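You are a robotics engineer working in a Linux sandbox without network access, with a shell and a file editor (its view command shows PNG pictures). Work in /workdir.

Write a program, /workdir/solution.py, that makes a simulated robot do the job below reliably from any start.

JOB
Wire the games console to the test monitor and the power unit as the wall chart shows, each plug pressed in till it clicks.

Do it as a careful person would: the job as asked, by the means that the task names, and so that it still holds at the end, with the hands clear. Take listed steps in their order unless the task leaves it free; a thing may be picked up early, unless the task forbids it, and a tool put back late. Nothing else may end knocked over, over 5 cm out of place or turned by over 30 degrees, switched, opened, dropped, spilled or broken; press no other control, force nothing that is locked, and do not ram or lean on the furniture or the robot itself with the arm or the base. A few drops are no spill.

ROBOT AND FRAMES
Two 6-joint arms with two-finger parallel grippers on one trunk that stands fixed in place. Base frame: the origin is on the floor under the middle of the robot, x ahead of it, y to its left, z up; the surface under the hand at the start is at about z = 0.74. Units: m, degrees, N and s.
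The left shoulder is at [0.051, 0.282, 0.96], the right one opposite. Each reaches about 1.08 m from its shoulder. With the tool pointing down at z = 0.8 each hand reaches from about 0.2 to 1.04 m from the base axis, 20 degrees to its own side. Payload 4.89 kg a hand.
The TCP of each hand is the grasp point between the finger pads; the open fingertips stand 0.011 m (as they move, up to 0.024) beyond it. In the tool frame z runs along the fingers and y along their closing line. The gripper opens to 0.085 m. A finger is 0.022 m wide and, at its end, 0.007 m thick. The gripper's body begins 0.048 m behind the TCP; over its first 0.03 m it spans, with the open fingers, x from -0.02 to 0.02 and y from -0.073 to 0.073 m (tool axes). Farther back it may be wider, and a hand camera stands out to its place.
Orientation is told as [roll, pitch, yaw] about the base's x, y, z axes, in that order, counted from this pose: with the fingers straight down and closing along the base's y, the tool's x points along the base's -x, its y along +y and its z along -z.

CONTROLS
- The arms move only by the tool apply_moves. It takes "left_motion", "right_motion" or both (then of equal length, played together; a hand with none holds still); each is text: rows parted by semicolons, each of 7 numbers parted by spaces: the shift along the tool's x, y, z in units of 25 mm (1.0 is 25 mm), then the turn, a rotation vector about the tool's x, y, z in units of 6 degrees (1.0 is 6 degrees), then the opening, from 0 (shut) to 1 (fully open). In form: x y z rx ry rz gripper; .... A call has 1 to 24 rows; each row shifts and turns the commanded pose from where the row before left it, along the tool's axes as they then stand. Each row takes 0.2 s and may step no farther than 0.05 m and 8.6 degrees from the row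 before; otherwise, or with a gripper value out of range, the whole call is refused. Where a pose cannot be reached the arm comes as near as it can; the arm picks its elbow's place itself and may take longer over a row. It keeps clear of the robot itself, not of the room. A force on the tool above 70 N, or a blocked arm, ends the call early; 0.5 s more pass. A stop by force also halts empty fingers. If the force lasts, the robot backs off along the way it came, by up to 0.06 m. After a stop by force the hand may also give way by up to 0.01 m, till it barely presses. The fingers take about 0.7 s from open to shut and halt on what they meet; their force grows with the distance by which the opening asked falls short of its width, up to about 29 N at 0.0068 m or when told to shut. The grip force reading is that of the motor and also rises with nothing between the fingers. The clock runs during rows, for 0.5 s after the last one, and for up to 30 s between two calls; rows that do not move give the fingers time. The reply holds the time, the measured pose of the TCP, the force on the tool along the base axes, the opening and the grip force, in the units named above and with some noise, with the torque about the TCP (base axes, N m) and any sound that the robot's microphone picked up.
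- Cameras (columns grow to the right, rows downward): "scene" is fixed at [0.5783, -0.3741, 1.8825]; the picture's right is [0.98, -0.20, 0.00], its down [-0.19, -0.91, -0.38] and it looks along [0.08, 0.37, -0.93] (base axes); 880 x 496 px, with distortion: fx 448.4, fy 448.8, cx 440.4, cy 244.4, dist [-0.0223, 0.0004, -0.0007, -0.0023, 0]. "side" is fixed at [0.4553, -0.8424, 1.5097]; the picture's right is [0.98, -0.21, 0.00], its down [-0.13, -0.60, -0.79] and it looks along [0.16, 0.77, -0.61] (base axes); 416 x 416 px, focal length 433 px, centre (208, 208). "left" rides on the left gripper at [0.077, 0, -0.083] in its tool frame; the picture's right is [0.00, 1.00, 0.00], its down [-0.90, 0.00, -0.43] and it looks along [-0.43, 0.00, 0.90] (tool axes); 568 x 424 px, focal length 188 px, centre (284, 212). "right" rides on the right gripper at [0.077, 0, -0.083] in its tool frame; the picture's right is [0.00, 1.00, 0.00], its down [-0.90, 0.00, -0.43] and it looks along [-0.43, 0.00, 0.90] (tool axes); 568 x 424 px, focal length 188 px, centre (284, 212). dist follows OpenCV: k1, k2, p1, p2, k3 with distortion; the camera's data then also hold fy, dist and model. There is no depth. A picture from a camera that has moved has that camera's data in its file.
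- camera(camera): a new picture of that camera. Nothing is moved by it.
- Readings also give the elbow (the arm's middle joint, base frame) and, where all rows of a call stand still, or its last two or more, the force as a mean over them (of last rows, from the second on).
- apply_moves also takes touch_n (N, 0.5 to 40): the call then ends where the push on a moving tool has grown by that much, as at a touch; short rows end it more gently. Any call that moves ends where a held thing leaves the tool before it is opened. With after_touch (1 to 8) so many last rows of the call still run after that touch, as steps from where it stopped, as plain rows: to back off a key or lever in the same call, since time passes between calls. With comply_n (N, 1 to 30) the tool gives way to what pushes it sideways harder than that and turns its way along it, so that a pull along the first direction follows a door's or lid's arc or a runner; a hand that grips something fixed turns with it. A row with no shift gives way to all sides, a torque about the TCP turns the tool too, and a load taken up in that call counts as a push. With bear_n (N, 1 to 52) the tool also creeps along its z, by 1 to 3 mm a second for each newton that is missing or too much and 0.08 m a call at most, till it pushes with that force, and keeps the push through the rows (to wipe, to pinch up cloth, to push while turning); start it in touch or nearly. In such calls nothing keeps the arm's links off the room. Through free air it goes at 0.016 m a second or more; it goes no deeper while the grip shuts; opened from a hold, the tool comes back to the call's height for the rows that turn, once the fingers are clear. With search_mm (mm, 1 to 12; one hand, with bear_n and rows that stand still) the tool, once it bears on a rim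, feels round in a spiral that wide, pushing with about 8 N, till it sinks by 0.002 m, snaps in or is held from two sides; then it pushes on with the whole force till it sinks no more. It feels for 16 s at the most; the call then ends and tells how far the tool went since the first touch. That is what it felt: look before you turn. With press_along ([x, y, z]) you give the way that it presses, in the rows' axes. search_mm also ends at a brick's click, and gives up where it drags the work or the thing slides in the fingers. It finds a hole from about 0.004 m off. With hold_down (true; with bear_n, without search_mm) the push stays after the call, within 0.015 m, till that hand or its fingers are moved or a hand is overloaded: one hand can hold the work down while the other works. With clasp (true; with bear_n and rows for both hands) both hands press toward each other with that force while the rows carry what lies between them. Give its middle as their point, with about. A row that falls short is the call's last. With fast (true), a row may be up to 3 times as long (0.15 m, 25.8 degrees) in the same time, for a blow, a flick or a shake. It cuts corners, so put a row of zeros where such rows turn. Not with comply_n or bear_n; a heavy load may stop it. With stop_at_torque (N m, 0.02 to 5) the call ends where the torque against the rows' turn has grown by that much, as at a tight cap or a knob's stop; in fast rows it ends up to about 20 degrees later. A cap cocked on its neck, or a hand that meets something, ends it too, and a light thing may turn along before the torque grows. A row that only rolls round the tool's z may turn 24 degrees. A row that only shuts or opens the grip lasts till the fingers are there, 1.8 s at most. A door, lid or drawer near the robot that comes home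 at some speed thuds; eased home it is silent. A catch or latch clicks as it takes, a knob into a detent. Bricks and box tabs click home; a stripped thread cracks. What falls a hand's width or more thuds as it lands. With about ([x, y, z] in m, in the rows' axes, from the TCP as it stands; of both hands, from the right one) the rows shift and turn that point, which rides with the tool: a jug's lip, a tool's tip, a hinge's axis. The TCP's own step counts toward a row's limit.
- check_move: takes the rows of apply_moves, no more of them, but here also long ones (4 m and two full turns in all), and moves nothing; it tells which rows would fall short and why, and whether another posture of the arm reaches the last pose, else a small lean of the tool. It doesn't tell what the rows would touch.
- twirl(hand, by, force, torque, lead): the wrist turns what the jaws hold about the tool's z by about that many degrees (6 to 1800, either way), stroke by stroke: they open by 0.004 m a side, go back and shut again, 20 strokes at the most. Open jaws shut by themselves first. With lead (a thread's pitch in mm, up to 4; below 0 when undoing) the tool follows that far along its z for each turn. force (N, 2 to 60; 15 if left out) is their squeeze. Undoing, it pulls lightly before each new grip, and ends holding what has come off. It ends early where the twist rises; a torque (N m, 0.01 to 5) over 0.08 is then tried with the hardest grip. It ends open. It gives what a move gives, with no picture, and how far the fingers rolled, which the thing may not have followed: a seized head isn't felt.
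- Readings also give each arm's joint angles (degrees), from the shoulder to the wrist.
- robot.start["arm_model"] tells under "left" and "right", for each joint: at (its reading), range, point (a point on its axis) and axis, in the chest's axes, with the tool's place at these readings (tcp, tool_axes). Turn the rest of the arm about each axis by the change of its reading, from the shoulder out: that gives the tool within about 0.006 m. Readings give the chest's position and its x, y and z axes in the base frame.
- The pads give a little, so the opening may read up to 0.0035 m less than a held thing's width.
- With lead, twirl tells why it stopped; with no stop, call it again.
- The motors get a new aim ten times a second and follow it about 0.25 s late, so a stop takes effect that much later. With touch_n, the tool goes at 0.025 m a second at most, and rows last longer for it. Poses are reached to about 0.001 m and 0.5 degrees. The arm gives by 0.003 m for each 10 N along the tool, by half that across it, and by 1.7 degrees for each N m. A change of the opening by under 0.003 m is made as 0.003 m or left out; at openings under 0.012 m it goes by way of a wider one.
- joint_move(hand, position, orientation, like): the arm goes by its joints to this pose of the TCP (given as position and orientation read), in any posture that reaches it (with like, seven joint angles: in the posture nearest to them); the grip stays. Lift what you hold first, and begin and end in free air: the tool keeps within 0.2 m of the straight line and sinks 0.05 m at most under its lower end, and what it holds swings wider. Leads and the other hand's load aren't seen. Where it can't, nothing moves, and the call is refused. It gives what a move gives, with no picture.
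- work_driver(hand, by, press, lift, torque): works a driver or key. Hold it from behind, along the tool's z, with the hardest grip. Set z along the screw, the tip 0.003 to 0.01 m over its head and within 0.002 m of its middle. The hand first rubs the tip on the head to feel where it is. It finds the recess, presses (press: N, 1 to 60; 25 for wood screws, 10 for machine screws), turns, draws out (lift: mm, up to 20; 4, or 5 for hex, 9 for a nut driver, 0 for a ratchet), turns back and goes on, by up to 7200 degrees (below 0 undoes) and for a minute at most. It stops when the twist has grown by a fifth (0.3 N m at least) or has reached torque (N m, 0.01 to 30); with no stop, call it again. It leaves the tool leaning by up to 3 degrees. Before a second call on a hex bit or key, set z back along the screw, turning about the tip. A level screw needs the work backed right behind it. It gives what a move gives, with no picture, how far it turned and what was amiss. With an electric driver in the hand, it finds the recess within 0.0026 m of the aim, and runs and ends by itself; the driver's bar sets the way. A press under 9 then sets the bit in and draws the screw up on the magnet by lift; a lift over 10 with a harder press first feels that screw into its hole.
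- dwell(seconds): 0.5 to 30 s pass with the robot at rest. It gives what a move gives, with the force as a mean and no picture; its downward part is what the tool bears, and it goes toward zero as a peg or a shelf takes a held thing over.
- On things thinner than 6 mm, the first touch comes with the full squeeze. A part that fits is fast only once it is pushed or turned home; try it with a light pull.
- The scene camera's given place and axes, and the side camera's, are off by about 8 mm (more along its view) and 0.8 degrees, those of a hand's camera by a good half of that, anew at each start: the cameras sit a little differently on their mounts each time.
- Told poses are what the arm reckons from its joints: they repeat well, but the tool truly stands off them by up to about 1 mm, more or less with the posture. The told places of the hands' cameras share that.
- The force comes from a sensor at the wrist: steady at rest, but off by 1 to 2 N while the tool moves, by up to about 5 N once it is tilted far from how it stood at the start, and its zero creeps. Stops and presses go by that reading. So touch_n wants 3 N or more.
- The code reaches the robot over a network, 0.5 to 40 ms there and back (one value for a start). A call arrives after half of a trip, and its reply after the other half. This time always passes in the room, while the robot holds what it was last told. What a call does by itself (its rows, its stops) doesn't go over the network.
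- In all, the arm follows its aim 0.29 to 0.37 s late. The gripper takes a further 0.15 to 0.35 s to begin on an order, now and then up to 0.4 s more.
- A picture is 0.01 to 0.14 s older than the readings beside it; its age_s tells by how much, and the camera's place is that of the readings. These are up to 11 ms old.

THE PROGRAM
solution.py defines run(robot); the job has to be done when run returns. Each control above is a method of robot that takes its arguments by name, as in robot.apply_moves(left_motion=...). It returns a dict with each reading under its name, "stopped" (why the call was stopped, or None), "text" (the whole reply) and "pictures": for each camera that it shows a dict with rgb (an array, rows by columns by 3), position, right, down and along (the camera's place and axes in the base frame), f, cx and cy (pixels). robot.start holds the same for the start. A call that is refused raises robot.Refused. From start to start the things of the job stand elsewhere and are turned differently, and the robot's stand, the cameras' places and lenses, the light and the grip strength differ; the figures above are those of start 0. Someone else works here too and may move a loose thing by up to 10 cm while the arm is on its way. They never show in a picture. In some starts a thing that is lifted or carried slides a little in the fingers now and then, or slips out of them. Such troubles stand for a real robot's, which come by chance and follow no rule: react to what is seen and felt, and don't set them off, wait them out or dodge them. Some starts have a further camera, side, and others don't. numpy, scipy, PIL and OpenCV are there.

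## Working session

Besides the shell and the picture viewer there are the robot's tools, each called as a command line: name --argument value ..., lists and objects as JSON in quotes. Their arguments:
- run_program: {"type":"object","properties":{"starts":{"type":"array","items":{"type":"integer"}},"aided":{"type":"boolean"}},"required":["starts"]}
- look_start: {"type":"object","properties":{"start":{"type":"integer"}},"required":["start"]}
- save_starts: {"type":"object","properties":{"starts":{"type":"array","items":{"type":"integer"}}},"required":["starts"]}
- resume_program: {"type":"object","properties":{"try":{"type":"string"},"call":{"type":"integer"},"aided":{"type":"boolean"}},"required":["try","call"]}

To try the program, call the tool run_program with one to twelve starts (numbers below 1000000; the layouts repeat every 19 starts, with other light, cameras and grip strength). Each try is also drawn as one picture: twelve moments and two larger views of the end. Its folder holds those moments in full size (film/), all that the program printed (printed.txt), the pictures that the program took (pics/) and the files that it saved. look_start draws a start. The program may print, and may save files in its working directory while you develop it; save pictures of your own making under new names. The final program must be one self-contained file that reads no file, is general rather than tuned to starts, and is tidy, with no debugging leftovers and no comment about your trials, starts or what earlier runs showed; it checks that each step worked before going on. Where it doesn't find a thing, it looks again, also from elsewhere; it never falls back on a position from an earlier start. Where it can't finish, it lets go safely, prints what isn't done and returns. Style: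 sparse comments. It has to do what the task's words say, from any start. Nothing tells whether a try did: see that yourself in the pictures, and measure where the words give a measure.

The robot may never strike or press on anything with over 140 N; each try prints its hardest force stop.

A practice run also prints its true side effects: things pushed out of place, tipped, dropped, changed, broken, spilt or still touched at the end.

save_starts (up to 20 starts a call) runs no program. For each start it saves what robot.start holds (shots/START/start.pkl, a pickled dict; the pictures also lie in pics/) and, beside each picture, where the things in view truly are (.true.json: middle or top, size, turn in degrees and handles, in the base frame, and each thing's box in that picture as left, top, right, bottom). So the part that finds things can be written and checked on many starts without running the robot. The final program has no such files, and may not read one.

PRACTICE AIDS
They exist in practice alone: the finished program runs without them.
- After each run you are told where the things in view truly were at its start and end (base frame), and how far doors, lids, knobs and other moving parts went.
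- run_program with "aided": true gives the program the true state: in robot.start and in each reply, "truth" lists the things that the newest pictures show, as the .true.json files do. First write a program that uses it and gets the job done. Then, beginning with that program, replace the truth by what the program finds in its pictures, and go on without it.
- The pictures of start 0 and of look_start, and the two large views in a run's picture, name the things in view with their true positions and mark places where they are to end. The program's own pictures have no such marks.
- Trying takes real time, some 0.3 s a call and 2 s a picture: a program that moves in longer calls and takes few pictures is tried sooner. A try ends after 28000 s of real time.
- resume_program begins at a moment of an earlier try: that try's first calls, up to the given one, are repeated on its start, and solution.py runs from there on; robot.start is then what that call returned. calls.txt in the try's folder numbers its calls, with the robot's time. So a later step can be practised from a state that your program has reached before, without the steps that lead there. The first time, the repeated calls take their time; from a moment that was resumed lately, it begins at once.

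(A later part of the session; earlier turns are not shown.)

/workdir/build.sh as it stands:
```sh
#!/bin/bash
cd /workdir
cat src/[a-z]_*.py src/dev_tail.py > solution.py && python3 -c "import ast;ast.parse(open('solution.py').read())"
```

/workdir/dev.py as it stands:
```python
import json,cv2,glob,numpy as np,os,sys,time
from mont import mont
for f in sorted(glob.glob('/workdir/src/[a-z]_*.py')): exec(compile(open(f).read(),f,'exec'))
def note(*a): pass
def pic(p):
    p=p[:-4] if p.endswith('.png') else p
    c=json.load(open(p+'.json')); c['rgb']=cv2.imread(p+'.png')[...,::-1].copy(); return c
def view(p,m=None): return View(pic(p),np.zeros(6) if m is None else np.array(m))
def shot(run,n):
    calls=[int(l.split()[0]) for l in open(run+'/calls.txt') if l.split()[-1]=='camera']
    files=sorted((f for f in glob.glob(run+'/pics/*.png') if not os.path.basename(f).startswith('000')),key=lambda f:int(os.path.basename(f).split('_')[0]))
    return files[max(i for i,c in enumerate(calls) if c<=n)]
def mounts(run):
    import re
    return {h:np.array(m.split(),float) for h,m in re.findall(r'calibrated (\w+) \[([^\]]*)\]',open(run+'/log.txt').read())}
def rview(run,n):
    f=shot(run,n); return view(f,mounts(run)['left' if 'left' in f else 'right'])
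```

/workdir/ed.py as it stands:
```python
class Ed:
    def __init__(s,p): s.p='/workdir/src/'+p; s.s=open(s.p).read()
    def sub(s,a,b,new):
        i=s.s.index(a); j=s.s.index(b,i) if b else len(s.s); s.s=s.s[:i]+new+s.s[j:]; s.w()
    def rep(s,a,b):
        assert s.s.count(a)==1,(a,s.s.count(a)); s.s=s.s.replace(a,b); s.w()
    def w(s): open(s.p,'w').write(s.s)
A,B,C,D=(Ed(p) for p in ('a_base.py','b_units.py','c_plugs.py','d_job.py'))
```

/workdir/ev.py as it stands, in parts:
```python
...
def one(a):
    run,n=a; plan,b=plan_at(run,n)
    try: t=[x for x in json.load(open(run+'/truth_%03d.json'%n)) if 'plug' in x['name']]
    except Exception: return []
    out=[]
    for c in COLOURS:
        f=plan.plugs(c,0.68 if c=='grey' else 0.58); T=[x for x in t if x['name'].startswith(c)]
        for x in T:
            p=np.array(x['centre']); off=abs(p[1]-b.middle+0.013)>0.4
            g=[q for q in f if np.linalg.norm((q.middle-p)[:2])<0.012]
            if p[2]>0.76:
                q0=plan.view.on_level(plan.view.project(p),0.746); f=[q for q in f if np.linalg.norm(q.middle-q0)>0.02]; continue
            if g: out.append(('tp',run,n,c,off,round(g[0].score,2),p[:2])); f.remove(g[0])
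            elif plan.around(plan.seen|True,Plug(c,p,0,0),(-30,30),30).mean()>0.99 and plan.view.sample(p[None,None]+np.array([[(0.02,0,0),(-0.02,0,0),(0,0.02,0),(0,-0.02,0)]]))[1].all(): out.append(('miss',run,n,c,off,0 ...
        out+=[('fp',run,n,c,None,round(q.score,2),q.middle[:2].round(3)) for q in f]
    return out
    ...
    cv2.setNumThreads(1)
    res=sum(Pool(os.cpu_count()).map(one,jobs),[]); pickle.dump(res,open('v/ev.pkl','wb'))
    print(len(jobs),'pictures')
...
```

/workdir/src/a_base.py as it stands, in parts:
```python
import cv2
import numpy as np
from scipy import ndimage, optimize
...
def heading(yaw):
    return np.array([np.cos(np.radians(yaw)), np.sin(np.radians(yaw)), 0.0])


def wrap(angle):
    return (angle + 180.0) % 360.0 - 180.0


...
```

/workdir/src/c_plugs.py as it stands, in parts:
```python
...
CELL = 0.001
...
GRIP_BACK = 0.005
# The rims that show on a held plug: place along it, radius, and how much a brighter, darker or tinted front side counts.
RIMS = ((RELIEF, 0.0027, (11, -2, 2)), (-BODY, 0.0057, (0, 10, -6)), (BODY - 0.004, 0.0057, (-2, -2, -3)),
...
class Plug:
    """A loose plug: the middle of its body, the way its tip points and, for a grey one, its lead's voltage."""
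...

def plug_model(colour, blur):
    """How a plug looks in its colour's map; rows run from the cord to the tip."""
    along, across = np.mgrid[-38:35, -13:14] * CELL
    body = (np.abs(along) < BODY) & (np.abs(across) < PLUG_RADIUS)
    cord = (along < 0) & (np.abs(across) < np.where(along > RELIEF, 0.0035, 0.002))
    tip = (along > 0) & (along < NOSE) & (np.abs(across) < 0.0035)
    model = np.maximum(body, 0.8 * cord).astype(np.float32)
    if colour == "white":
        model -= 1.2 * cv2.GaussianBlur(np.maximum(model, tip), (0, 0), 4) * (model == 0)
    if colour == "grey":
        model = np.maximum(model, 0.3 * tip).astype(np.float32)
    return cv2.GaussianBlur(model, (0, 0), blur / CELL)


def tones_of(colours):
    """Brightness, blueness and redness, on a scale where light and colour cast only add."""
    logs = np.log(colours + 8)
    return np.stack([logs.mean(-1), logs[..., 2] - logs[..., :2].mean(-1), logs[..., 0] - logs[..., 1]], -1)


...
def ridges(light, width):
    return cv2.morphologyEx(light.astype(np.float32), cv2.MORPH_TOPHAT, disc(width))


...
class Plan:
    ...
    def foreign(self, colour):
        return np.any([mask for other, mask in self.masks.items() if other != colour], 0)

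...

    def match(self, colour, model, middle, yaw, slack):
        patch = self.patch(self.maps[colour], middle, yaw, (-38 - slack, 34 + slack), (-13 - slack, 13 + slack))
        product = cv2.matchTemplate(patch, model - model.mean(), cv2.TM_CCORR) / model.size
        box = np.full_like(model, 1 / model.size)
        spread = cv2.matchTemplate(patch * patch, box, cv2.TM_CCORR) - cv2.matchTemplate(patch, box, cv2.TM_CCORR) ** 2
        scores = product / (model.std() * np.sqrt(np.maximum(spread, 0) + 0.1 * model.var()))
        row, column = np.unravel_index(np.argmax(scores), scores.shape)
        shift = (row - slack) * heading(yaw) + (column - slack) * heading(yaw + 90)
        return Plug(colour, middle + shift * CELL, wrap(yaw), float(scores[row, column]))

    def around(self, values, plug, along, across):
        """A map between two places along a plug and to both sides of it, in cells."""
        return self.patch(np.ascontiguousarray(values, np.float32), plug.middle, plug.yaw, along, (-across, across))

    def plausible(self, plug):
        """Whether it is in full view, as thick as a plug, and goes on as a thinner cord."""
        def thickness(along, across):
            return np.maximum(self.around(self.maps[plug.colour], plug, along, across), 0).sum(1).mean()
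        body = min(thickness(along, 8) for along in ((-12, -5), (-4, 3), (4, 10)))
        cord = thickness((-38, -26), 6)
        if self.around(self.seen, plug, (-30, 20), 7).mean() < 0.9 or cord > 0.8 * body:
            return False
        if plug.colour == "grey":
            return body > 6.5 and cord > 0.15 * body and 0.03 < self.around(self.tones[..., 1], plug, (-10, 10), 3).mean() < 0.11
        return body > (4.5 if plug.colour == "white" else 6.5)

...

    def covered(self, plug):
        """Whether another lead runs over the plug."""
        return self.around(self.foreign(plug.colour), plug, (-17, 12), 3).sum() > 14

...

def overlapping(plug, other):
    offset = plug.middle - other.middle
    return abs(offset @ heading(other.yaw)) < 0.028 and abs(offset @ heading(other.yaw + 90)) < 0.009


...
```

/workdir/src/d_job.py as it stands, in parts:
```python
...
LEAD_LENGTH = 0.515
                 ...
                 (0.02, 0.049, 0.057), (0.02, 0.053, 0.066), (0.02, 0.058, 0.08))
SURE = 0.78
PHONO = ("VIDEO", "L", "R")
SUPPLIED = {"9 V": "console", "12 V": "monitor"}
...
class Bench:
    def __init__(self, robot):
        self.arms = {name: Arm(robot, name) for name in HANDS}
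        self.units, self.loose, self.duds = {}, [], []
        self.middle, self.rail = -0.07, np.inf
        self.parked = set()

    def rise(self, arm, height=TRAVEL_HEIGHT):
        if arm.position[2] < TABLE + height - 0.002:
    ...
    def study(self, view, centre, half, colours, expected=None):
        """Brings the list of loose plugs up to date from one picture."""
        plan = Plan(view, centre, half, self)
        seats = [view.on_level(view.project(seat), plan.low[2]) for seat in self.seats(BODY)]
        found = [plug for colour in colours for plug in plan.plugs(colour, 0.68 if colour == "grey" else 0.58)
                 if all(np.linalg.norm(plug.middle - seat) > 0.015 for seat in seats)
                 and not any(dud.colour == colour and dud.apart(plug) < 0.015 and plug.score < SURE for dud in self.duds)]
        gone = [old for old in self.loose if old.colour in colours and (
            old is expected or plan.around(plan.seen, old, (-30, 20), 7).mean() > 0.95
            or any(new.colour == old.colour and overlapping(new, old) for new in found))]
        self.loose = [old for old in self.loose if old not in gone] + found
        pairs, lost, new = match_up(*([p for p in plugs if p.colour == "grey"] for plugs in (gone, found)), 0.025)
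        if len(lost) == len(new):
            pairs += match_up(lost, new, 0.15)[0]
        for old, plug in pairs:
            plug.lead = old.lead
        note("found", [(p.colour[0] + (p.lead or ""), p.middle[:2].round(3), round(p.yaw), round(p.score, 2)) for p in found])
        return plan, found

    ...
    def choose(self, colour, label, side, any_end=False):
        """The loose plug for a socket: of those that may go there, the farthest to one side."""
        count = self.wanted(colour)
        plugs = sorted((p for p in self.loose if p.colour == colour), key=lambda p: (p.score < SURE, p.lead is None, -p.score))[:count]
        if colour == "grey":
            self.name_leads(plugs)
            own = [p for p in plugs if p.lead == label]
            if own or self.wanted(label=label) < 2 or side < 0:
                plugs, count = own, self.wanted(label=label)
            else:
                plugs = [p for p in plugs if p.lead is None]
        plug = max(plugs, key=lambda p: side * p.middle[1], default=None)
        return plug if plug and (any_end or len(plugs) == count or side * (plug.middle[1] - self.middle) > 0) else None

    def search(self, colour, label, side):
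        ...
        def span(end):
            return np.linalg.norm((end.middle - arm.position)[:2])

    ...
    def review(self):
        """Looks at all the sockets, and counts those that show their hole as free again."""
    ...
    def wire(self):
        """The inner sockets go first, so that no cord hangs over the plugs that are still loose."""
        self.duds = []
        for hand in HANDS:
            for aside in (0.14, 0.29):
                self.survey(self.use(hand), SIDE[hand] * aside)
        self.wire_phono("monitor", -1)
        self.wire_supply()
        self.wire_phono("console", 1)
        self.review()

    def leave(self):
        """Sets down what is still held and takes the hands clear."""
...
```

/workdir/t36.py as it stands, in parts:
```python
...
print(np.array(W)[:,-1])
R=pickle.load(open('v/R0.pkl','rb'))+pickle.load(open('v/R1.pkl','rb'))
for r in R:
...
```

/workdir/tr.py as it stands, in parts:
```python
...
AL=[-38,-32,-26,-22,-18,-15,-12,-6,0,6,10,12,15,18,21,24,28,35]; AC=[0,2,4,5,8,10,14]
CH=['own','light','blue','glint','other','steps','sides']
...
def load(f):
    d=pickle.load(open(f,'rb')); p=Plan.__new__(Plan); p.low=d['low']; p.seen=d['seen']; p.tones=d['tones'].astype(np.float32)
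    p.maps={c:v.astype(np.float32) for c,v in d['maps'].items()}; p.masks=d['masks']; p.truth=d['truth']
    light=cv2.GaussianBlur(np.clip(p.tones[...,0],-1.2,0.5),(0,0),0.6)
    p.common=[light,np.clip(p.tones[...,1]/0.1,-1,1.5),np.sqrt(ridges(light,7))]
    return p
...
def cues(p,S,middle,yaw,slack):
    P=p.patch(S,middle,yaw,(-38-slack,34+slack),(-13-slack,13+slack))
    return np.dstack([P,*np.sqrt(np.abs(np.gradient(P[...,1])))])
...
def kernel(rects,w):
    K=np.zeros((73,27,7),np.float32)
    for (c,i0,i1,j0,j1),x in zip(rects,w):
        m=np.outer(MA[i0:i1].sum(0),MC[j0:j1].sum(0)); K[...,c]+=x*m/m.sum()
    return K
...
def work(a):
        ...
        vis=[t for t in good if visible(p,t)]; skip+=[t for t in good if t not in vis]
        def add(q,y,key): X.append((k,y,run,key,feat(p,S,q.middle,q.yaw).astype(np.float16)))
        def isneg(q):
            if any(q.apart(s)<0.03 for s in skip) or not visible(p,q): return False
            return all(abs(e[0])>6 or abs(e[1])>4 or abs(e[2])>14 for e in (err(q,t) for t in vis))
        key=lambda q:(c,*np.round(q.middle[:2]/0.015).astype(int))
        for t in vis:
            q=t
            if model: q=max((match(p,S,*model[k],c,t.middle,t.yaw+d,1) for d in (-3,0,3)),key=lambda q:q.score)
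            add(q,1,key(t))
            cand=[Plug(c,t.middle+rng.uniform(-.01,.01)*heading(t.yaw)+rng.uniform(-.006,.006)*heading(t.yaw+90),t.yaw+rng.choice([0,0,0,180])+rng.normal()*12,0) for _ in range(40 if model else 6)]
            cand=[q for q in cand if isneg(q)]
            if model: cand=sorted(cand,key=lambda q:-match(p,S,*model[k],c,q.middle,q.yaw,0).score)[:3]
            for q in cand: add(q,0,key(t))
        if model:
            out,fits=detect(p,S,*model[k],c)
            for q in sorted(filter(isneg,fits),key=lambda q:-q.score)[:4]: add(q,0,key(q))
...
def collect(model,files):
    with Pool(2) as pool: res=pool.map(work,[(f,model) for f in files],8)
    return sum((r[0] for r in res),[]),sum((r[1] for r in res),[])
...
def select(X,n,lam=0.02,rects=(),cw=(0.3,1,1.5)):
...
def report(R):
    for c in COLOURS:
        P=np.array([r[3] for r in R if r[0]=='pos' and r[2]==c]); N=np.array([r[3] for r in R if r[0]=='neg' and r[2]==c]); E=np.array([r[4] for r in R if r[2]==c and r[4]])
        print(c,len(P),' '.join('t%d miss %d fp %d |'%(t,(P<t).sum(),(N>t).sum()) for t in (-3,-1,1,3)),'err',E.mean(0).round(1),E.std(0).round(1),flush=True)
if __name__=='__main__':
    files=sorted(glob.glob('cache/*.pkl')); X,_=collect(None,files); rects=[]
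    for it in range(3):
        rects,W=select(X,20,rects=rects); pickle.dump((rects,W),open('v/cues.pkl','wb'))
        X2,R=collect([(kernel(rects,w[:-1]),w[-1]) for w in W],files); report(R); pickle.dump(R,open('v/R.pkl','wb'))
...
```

```bash
cd /workdir && sed -i 's/t.yaw+d,1) for d in (-3,0,3))/t.yaw+d,2) for d in (-4,-2,0,2))/' tr.py && cat > tr3.py <<'E'
from tr import *
X=pickle.load(open('v/X.pkl','rb')); rects,W=pickle.load(open('v/cues.pkl','rb'))
files=sorted(glob.glob('cache/*.pkl'))
X2,R=collect([(kernel(rects,w[:-1]),w[-1]) for w in W],files); report(R); pickle.dump(R,open('v/R0.pkl','wb'))
pk={(x[2],x[3]) for x in X2 if x[1]}
X=[x for x in X if not x[1] and (x[2],x[3]) not in pk]+X2; pickle.dump(X,open('v/X.pkl','wb'))
rects,W=select(X,20,rects=rects,cw=(0.7,1,1.3)); pickle.dump((rects,W),open('v/cues.pkl','wb'))
E
(OMP_NUM_THREADS=1 OPENBLAS_NUM_THREADS=1 python3 tr3.py > v/tr3.log 2>&1 &); sleep 5
cat > p4.py <<'E'
from ed import *
C.rep('''# The rims that show''','''# What tells a plug: the mean of a layer over a stretch along it and a band on both sides (cells),
# with its weight for a coloured, a white and a grey plug. With ODDS they add up to log odds.
LAYERS = ("own", "light", "blue", "glint", "other", "steps", "sides")
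CUES = ()
ODDS = ()
SURE = 1.5
# The rims that show''')
C.sub("def plug_model(","def tones_of(",'''def plug_model(colour):
    """The cues as one weight for each cell and layer, the rows running from the cord to the tip; and the odds without them."""
    kind = {"white": 1, "grey": 2}.get(colour, 0)
    along, across = np.mgrid[-38:35, -13:14]
    model = np.zeros((*along.shape, len(LAYERS)), np.float32)
    for layer, (first, last), (inner, outer), weights in CUES:
        cells = (along >= first) & (along < last) & (np.abs(across) >= inner) & (np.abs(across) < outer)
        model[cells, LAYERS.index(layer)] += weights[kind] / cells.sum()
    return model, ODDS[kind]


''')
C.sub("    def match(self","    def around(",'''    def match(self, colour, layers, model, middle, yaw, slack):
        """The likeliest plug of that yaw within some cells of a place."""
        patch = self.patch(layers, middle, yaw, (-38 - slack, 34 + slack), (-13 - slack, 13 + slack))
        edges = np.sqrt(np.abs(np.gradient(patch[..., LAYERS.index("light")])))
        scores = cv2.matchTemplate(np.dstack([patch, *edges]), model[0], cv2.TM_CCORR) + model[1]
        row, column = np.unravel_index(np.argmax(scores), scores.shape)
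        shift = (row - slack) * heading(yaw) + (column - slack) * heading(yaw + 90)
        return Plug(colour, middle + shift * CELL, wrap(yaw), float(scores[row, column]))

''')
C.sub("    def plausible(self","    def covered(",'''    def shows(self, plug, cord=24):
        return self.around(self.seen, plug, (-cord, 22), 7).mean() > 0.92

    def plugs(self, colour, least):
        """The plugs of one colour, the surest first."""
        light = cv2.GaussianBlur(np.clip(self.tones[..., 0], -1.2, 0.5), (0, 0), 0.6)
        layers = np.dstack([self.maps[colour], light, np.clip(self.tones[..., 1] / 0.1, -1, 1.5), np.sqrt(ridges(light, 7)),
                            self.foreign(colour)]).astype(np.float32) * self.seen[..., None]
        match = functools.partial(self.match, colour, layers, plug_model(colour))
        thick = cv2.GaussianBlur(np.maximum(self.maps[colour], 0), (0, 0), 4)
        peaks = np.argwhere((thick == ndimage.maximum_filter(thick, 11)) & (thick > 0.15))
        fits = []
        for peak in sorted(peaks, key=lambda p: -thick[tuple(p)])[:20]:
            rough = surest(match(self.low + np.append(peak, 0) * CELL, yaw, 11) for yaw in range(0, 360, 12))
            fits += [surest(match(fit.middle, fit.yaw + turn, 2) for turn in range(-6, 7, 2))[0] for fit in rough[:3] if fit.score > least - 4]
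        found = []
        for plug in surest(fits):
            if plug.score > least and self.shows(plug) and not any(overlapping(plug, other) for other in found):
                found.append(plug)
        return found

''')
C.rep('''def overlapping(''','''def surest(plugs):
    return sorted(plugs, key=lambda plug: -plug.score)


def overlapping(''')
A.rep("import cv2\n","import functools\n\nimport cv2\n")
D.rep("SURE = 0.78\n","")
D.rep('plan.plugs(colour, 0.68 if colour == "grey" else 0.58)','plan.plugs(colour, self.least_odds)')
D.rep("plan.around(plan.seen, old, (-30, 20), 7).mean() > 0.95","plan.shows(old, 45)")
D.rep('''        self.parked = set()
''','''        self.parked = set()
        self.least_odds = -1.5
''')
D.rep('''        self.review()
''','''        self.review()
        self.least_odds -= 1.5
''')
E
cp -r src old/src_025; python3 p4.py; cat > putcues.py <<'E'
from tr import *
from ed import C
rects,W=pickle.load(open('v/cues.pkl','rb')); rows=sorted(zip(rects,np.array(W).T.tolist()))
it=['("%s", (%d, %d), (%d, %d), (%.1f, %.1f, %.1f))'%(CH[r[0]],AL[r[1]],AL[r[2]],AC[r[3]],AC[r[4]],*w) for r,w in rows]
C.sub("CUES = (","SURE =","CUES = (\n"+"".join("    "+", ".join(it[i:i+2])+",\n" for i in range(0,len(it),2)).replace("-0.0,","0.0,").replace("-0.0)","0.0)")+")\nODDS = (%.1f, %.1f, %.1f)\n"%tuple(w[-1] for w in W))
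E
python3 putcues.py; grep -n "score" src/d_job.py
```

```text
131:                 and not any(dud.colour == colour and dud.apart(plug) < 0.015 and plug.score < SURE for dud in self.duds)]
141:        note("found", [(p.colour[0] + (p.lead or ""), p.middle[:2].round(3), round(p.yaw), round(p.score, 2)) for p in found])
171:        plugs = sorted((p for p in self.loose if p.colour == colour), key=lambda p: (p.score < SURE, p.lead is None, -p.score))[:count]
291:            if width < 0.008 and plug.score < SURE:
513:            beyond = [b for a, b in still if min(a.score, b.score) > SURE and span(b) > LEAD_LENGTH + 0.02]
515:                             if min(a.score, b.score) > SURE and 0.3 < span(b) < LEAD_LENGTH + 0.02), key=lambda s: -s[0])
```

```bash
cd /workdir && python3 - <<'E'
from ed import *
D.rep("self.least_odds = -1.5","self.least_odds = -2.5")
D.rep("self.least_odds -= 1.5","self.least_odds -= 1")
D.rep("if min(a.score, b.score) > SURE and span(b) > LEAD_LENGTH + 0.02]","if a.score + b.score > -3 and span(b) > LEAD_LENGTH + 0.02]")
D.rep("""                             if min(a.score, b.score) > SURE and 0.3 < span(b)""","""                             if a.score + b.score > -4 and 0.3 < span(b)""")
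D.rep("""        return plug if plug and (any_end or len(plugs) == count or side * (plug.middle[1] - self.middle) > 0) else None
""","""        all_known = sum(p.score > 0 for p in plugs) == count
        return plug if plug and (any_end or all_known or side * (plug.middle[1] - self.middle) > 0) else None
""")
E
while pgrep -f "python3.13 tr3.py" >/dev/null; do sleep 10; done; cat v/tr3.log
```

```text
Still running in the background as job /tmp/bash_jobs.1000/c77c65bb60a4 (pid 7731).
```

```bash
cd /workdir; for i in $(seq 56); do pgrep -f "python3.13 tr3.py" >/dev/null || break; sleep 10; done; cat v/tr3.log; ps aux | grep tr3.py | head -3 | cut -c1-90
```

```text
yellow 265 t-3 miss 1 fp 275 | t-1 miss 3 fp 65 | t1 miss 7 fp 1 | t3 miss 38 fp 0 | err [ 0.3 -0.3 -1.8] [1.5 1.  2.5]
white 254 t-3 miss 2 fp 41 | t-1 miss 4 fp 0 | t1 miss 12 fp 0 | t3 miss 36 fp 0 | err [ 0.1  0.3 -1.5] [1.2 1.1 1.2]
red 183 t-3 miss 0 fp 265 | t-1 miss 0 fp 33 | t1 miss 0 fp 2 | t3 miss 16 fp 0 | err [ 0.6  0.1 -0.9] [1.4 0.9 1.2]
grey 507 t-3 miss 3 fp 96 | t-1 miss 12 fp 8 | t1 miss 23 fp 0 | t3 miss 92 fp 0 | err [-0.  -0.1  0.3] [1.3 0.9 1.5]
loss [np.float64(25.1), np.float64(20.8), np.float64(59.0)] [18022, 14060, 13239]
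agent     8494  0.0  0.0   4320  2680 ?        S    03:06   0:00 grep tr3.py
```

```bash
cd /workdir && python3 putcues.py && sed -n '/^# What tells/,/^SURE/p' src/c_plugs.py && sed -i "s/f=plan.plugs(c,0.68 if c=='grey' else 0.58)/f=plan.plugs(c,-2.5)/; s/res=sum(Pool(os.cpu_count()).map(one,jobs),\[\])/jobs=jobs[::int(os.environ.get('K',1))]; res=sum(Pool(os.cpu_count()).map(one,jobs),[])/" ev.py && time K=5 OMP_NUM_THREADS=1 OPENBLAS_NUM_THREADS=1 python3 ev.py 024
```

```text
# What tells a plug: the mean of a layer over a stretch along it and a band on both sides (cells),
# with its weight for a coloured, a white and a grey plug. With ODDS they add up to log odds.
LAYERS = ("own", "light", "blue", "glint", "other", "steps", "sides")
CUES = (
    ("own", (-38, 15), (0, 2), (12.1, 8.6, 7.4)), ("own", (-26, -22), (4, 5), (-5.6, -3.8, -3.9)),
    ("own", (-26, 10), (8, 10), (-4.6, -6.6, -0.2)), ("own", (-12, -6), (4, 5), (2.4, -0.4, 4.2)),
    ("own", (6, 15), (4, 5), (9.9, 3.5, 7.0)), ("own", (15, 18), (2, 8), (-5.0, -1.2, -7.7)),
    ("own", (18, 24), (2, 5), (-2.7, -5.0, -2.2)), ("blue", (-15, 12), (0, 4), (2.3, 0.8, 6.0)),
    ("blue", (-12, 15), (5, 8), (-10.3, -3.0, -0.8)), ("blue", (-6, 18), (8, 14), (-3.5, 2.4, -8.3)),
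    ("blue", (15, 35), (0, 2), (5.0, 2.6, -4.0)), ("glint", (-12, 0), (0, 2), (-0.8, -9.6, 8.2)),
    ("other", (6, 21), (5, 10), (5.5, -2.4, -13.9)), ("steps", (-6, 6), (4, 5), (-3.3, -4.4, -18.1)),
    ("steps", (6, 10), (0, 4), (0.8, -7.6, -19.9)), ("steps", (6, 10), (2, 5), (-1.9, -6.9, -19.3)),
    ("steps", (12, 15), (4, 5), (-9.1, 1.3, 10.4)), ("sides", (-38, -26), (0, 2), (2.3, 2.3, 8.3)),
    ("sides", (18, 21), (0, 4), (6.0, 5.0, 8.1)), ("sides", (24, 35), (0, 4), (-1.5, -10.8, -11.8)),
)
ODDS = (-21.4, -15.2, -13.3)
SURE = 1.5
133 pictures
yellow on: tp 28 miss 0 | off: tp 10 miss 0 | fp 0
white on: tp 31 miss 1 | off: tp 8 miss 0 | fp 1
red on: tp 30 miss 0 | off: tp 0 miss 0 | fp 0
grey on: tp 79 miss 0 | off: tp 3 miss 0 | fp 11
real	3m53.193s
user	7m39.387s
sys	0m0.742s
```

```bash
cd /workdir && ./build.sh && python3 -c "import ast;ast.parse(open('solution.py').read())" && python3 -m pyflakes solution.py 2>&1 | head; cp -r src old/src_026; grep -n "seated" src/*.py | cut -c1-170
```

```text
python3.13: No module named pyflakes
src/b_units.py:91:        self.seated = {}  # For each socket that has its plug: whether it clicked.
src/b_units.py:95:        return [label for label in self.sockets if label not in self.seated]
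src/b_units.py:129:        if score < 0.75 - 0.25 * len(self.seated) / len(self.sockets):
src/d_job.py:42:        return [unit.socket(label) - out * heading(unit.yaw) for unit in self.units.values() for label in unit.seated for out in outs]
src/d_job.py:116:        gap = np.mean([place for _, place in unit.sockets.values()][-2:]) if unit.seated else 0.0
src/d_job.py:163:            taken = {label for label, name in SUPPLIED.items() if label in self.units[name if plug.side() > 0 else "power unit"].seated}
src/d_job.py:225:        """Whether the gripper, its fingertips at a place on the bench, keeps off the units and the seated plugs."""
src/d_job.py:494:            unit.seated[label] = arm.clicked
src/d_job.py:536:            if label in unit.seated or self.late() or not (unit.backed or self.back_up(unit)):
src/d_job.py:569:        return label in unit.seated
src/d_job.py:580:        waiting = [label for label in PHONO if label not in unit.seated]
src/d_job.py:600:            empty = unit.sightings(arm.look(), 0.008, unit.seated)
src/d_job.py:602:            unit.seated = {label: clicked for label, clicked in unit.seated.items() if label not in empty}
src/d_job.py:607:                if name not in self.units or not self.units[name].seated.get(label)]
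```

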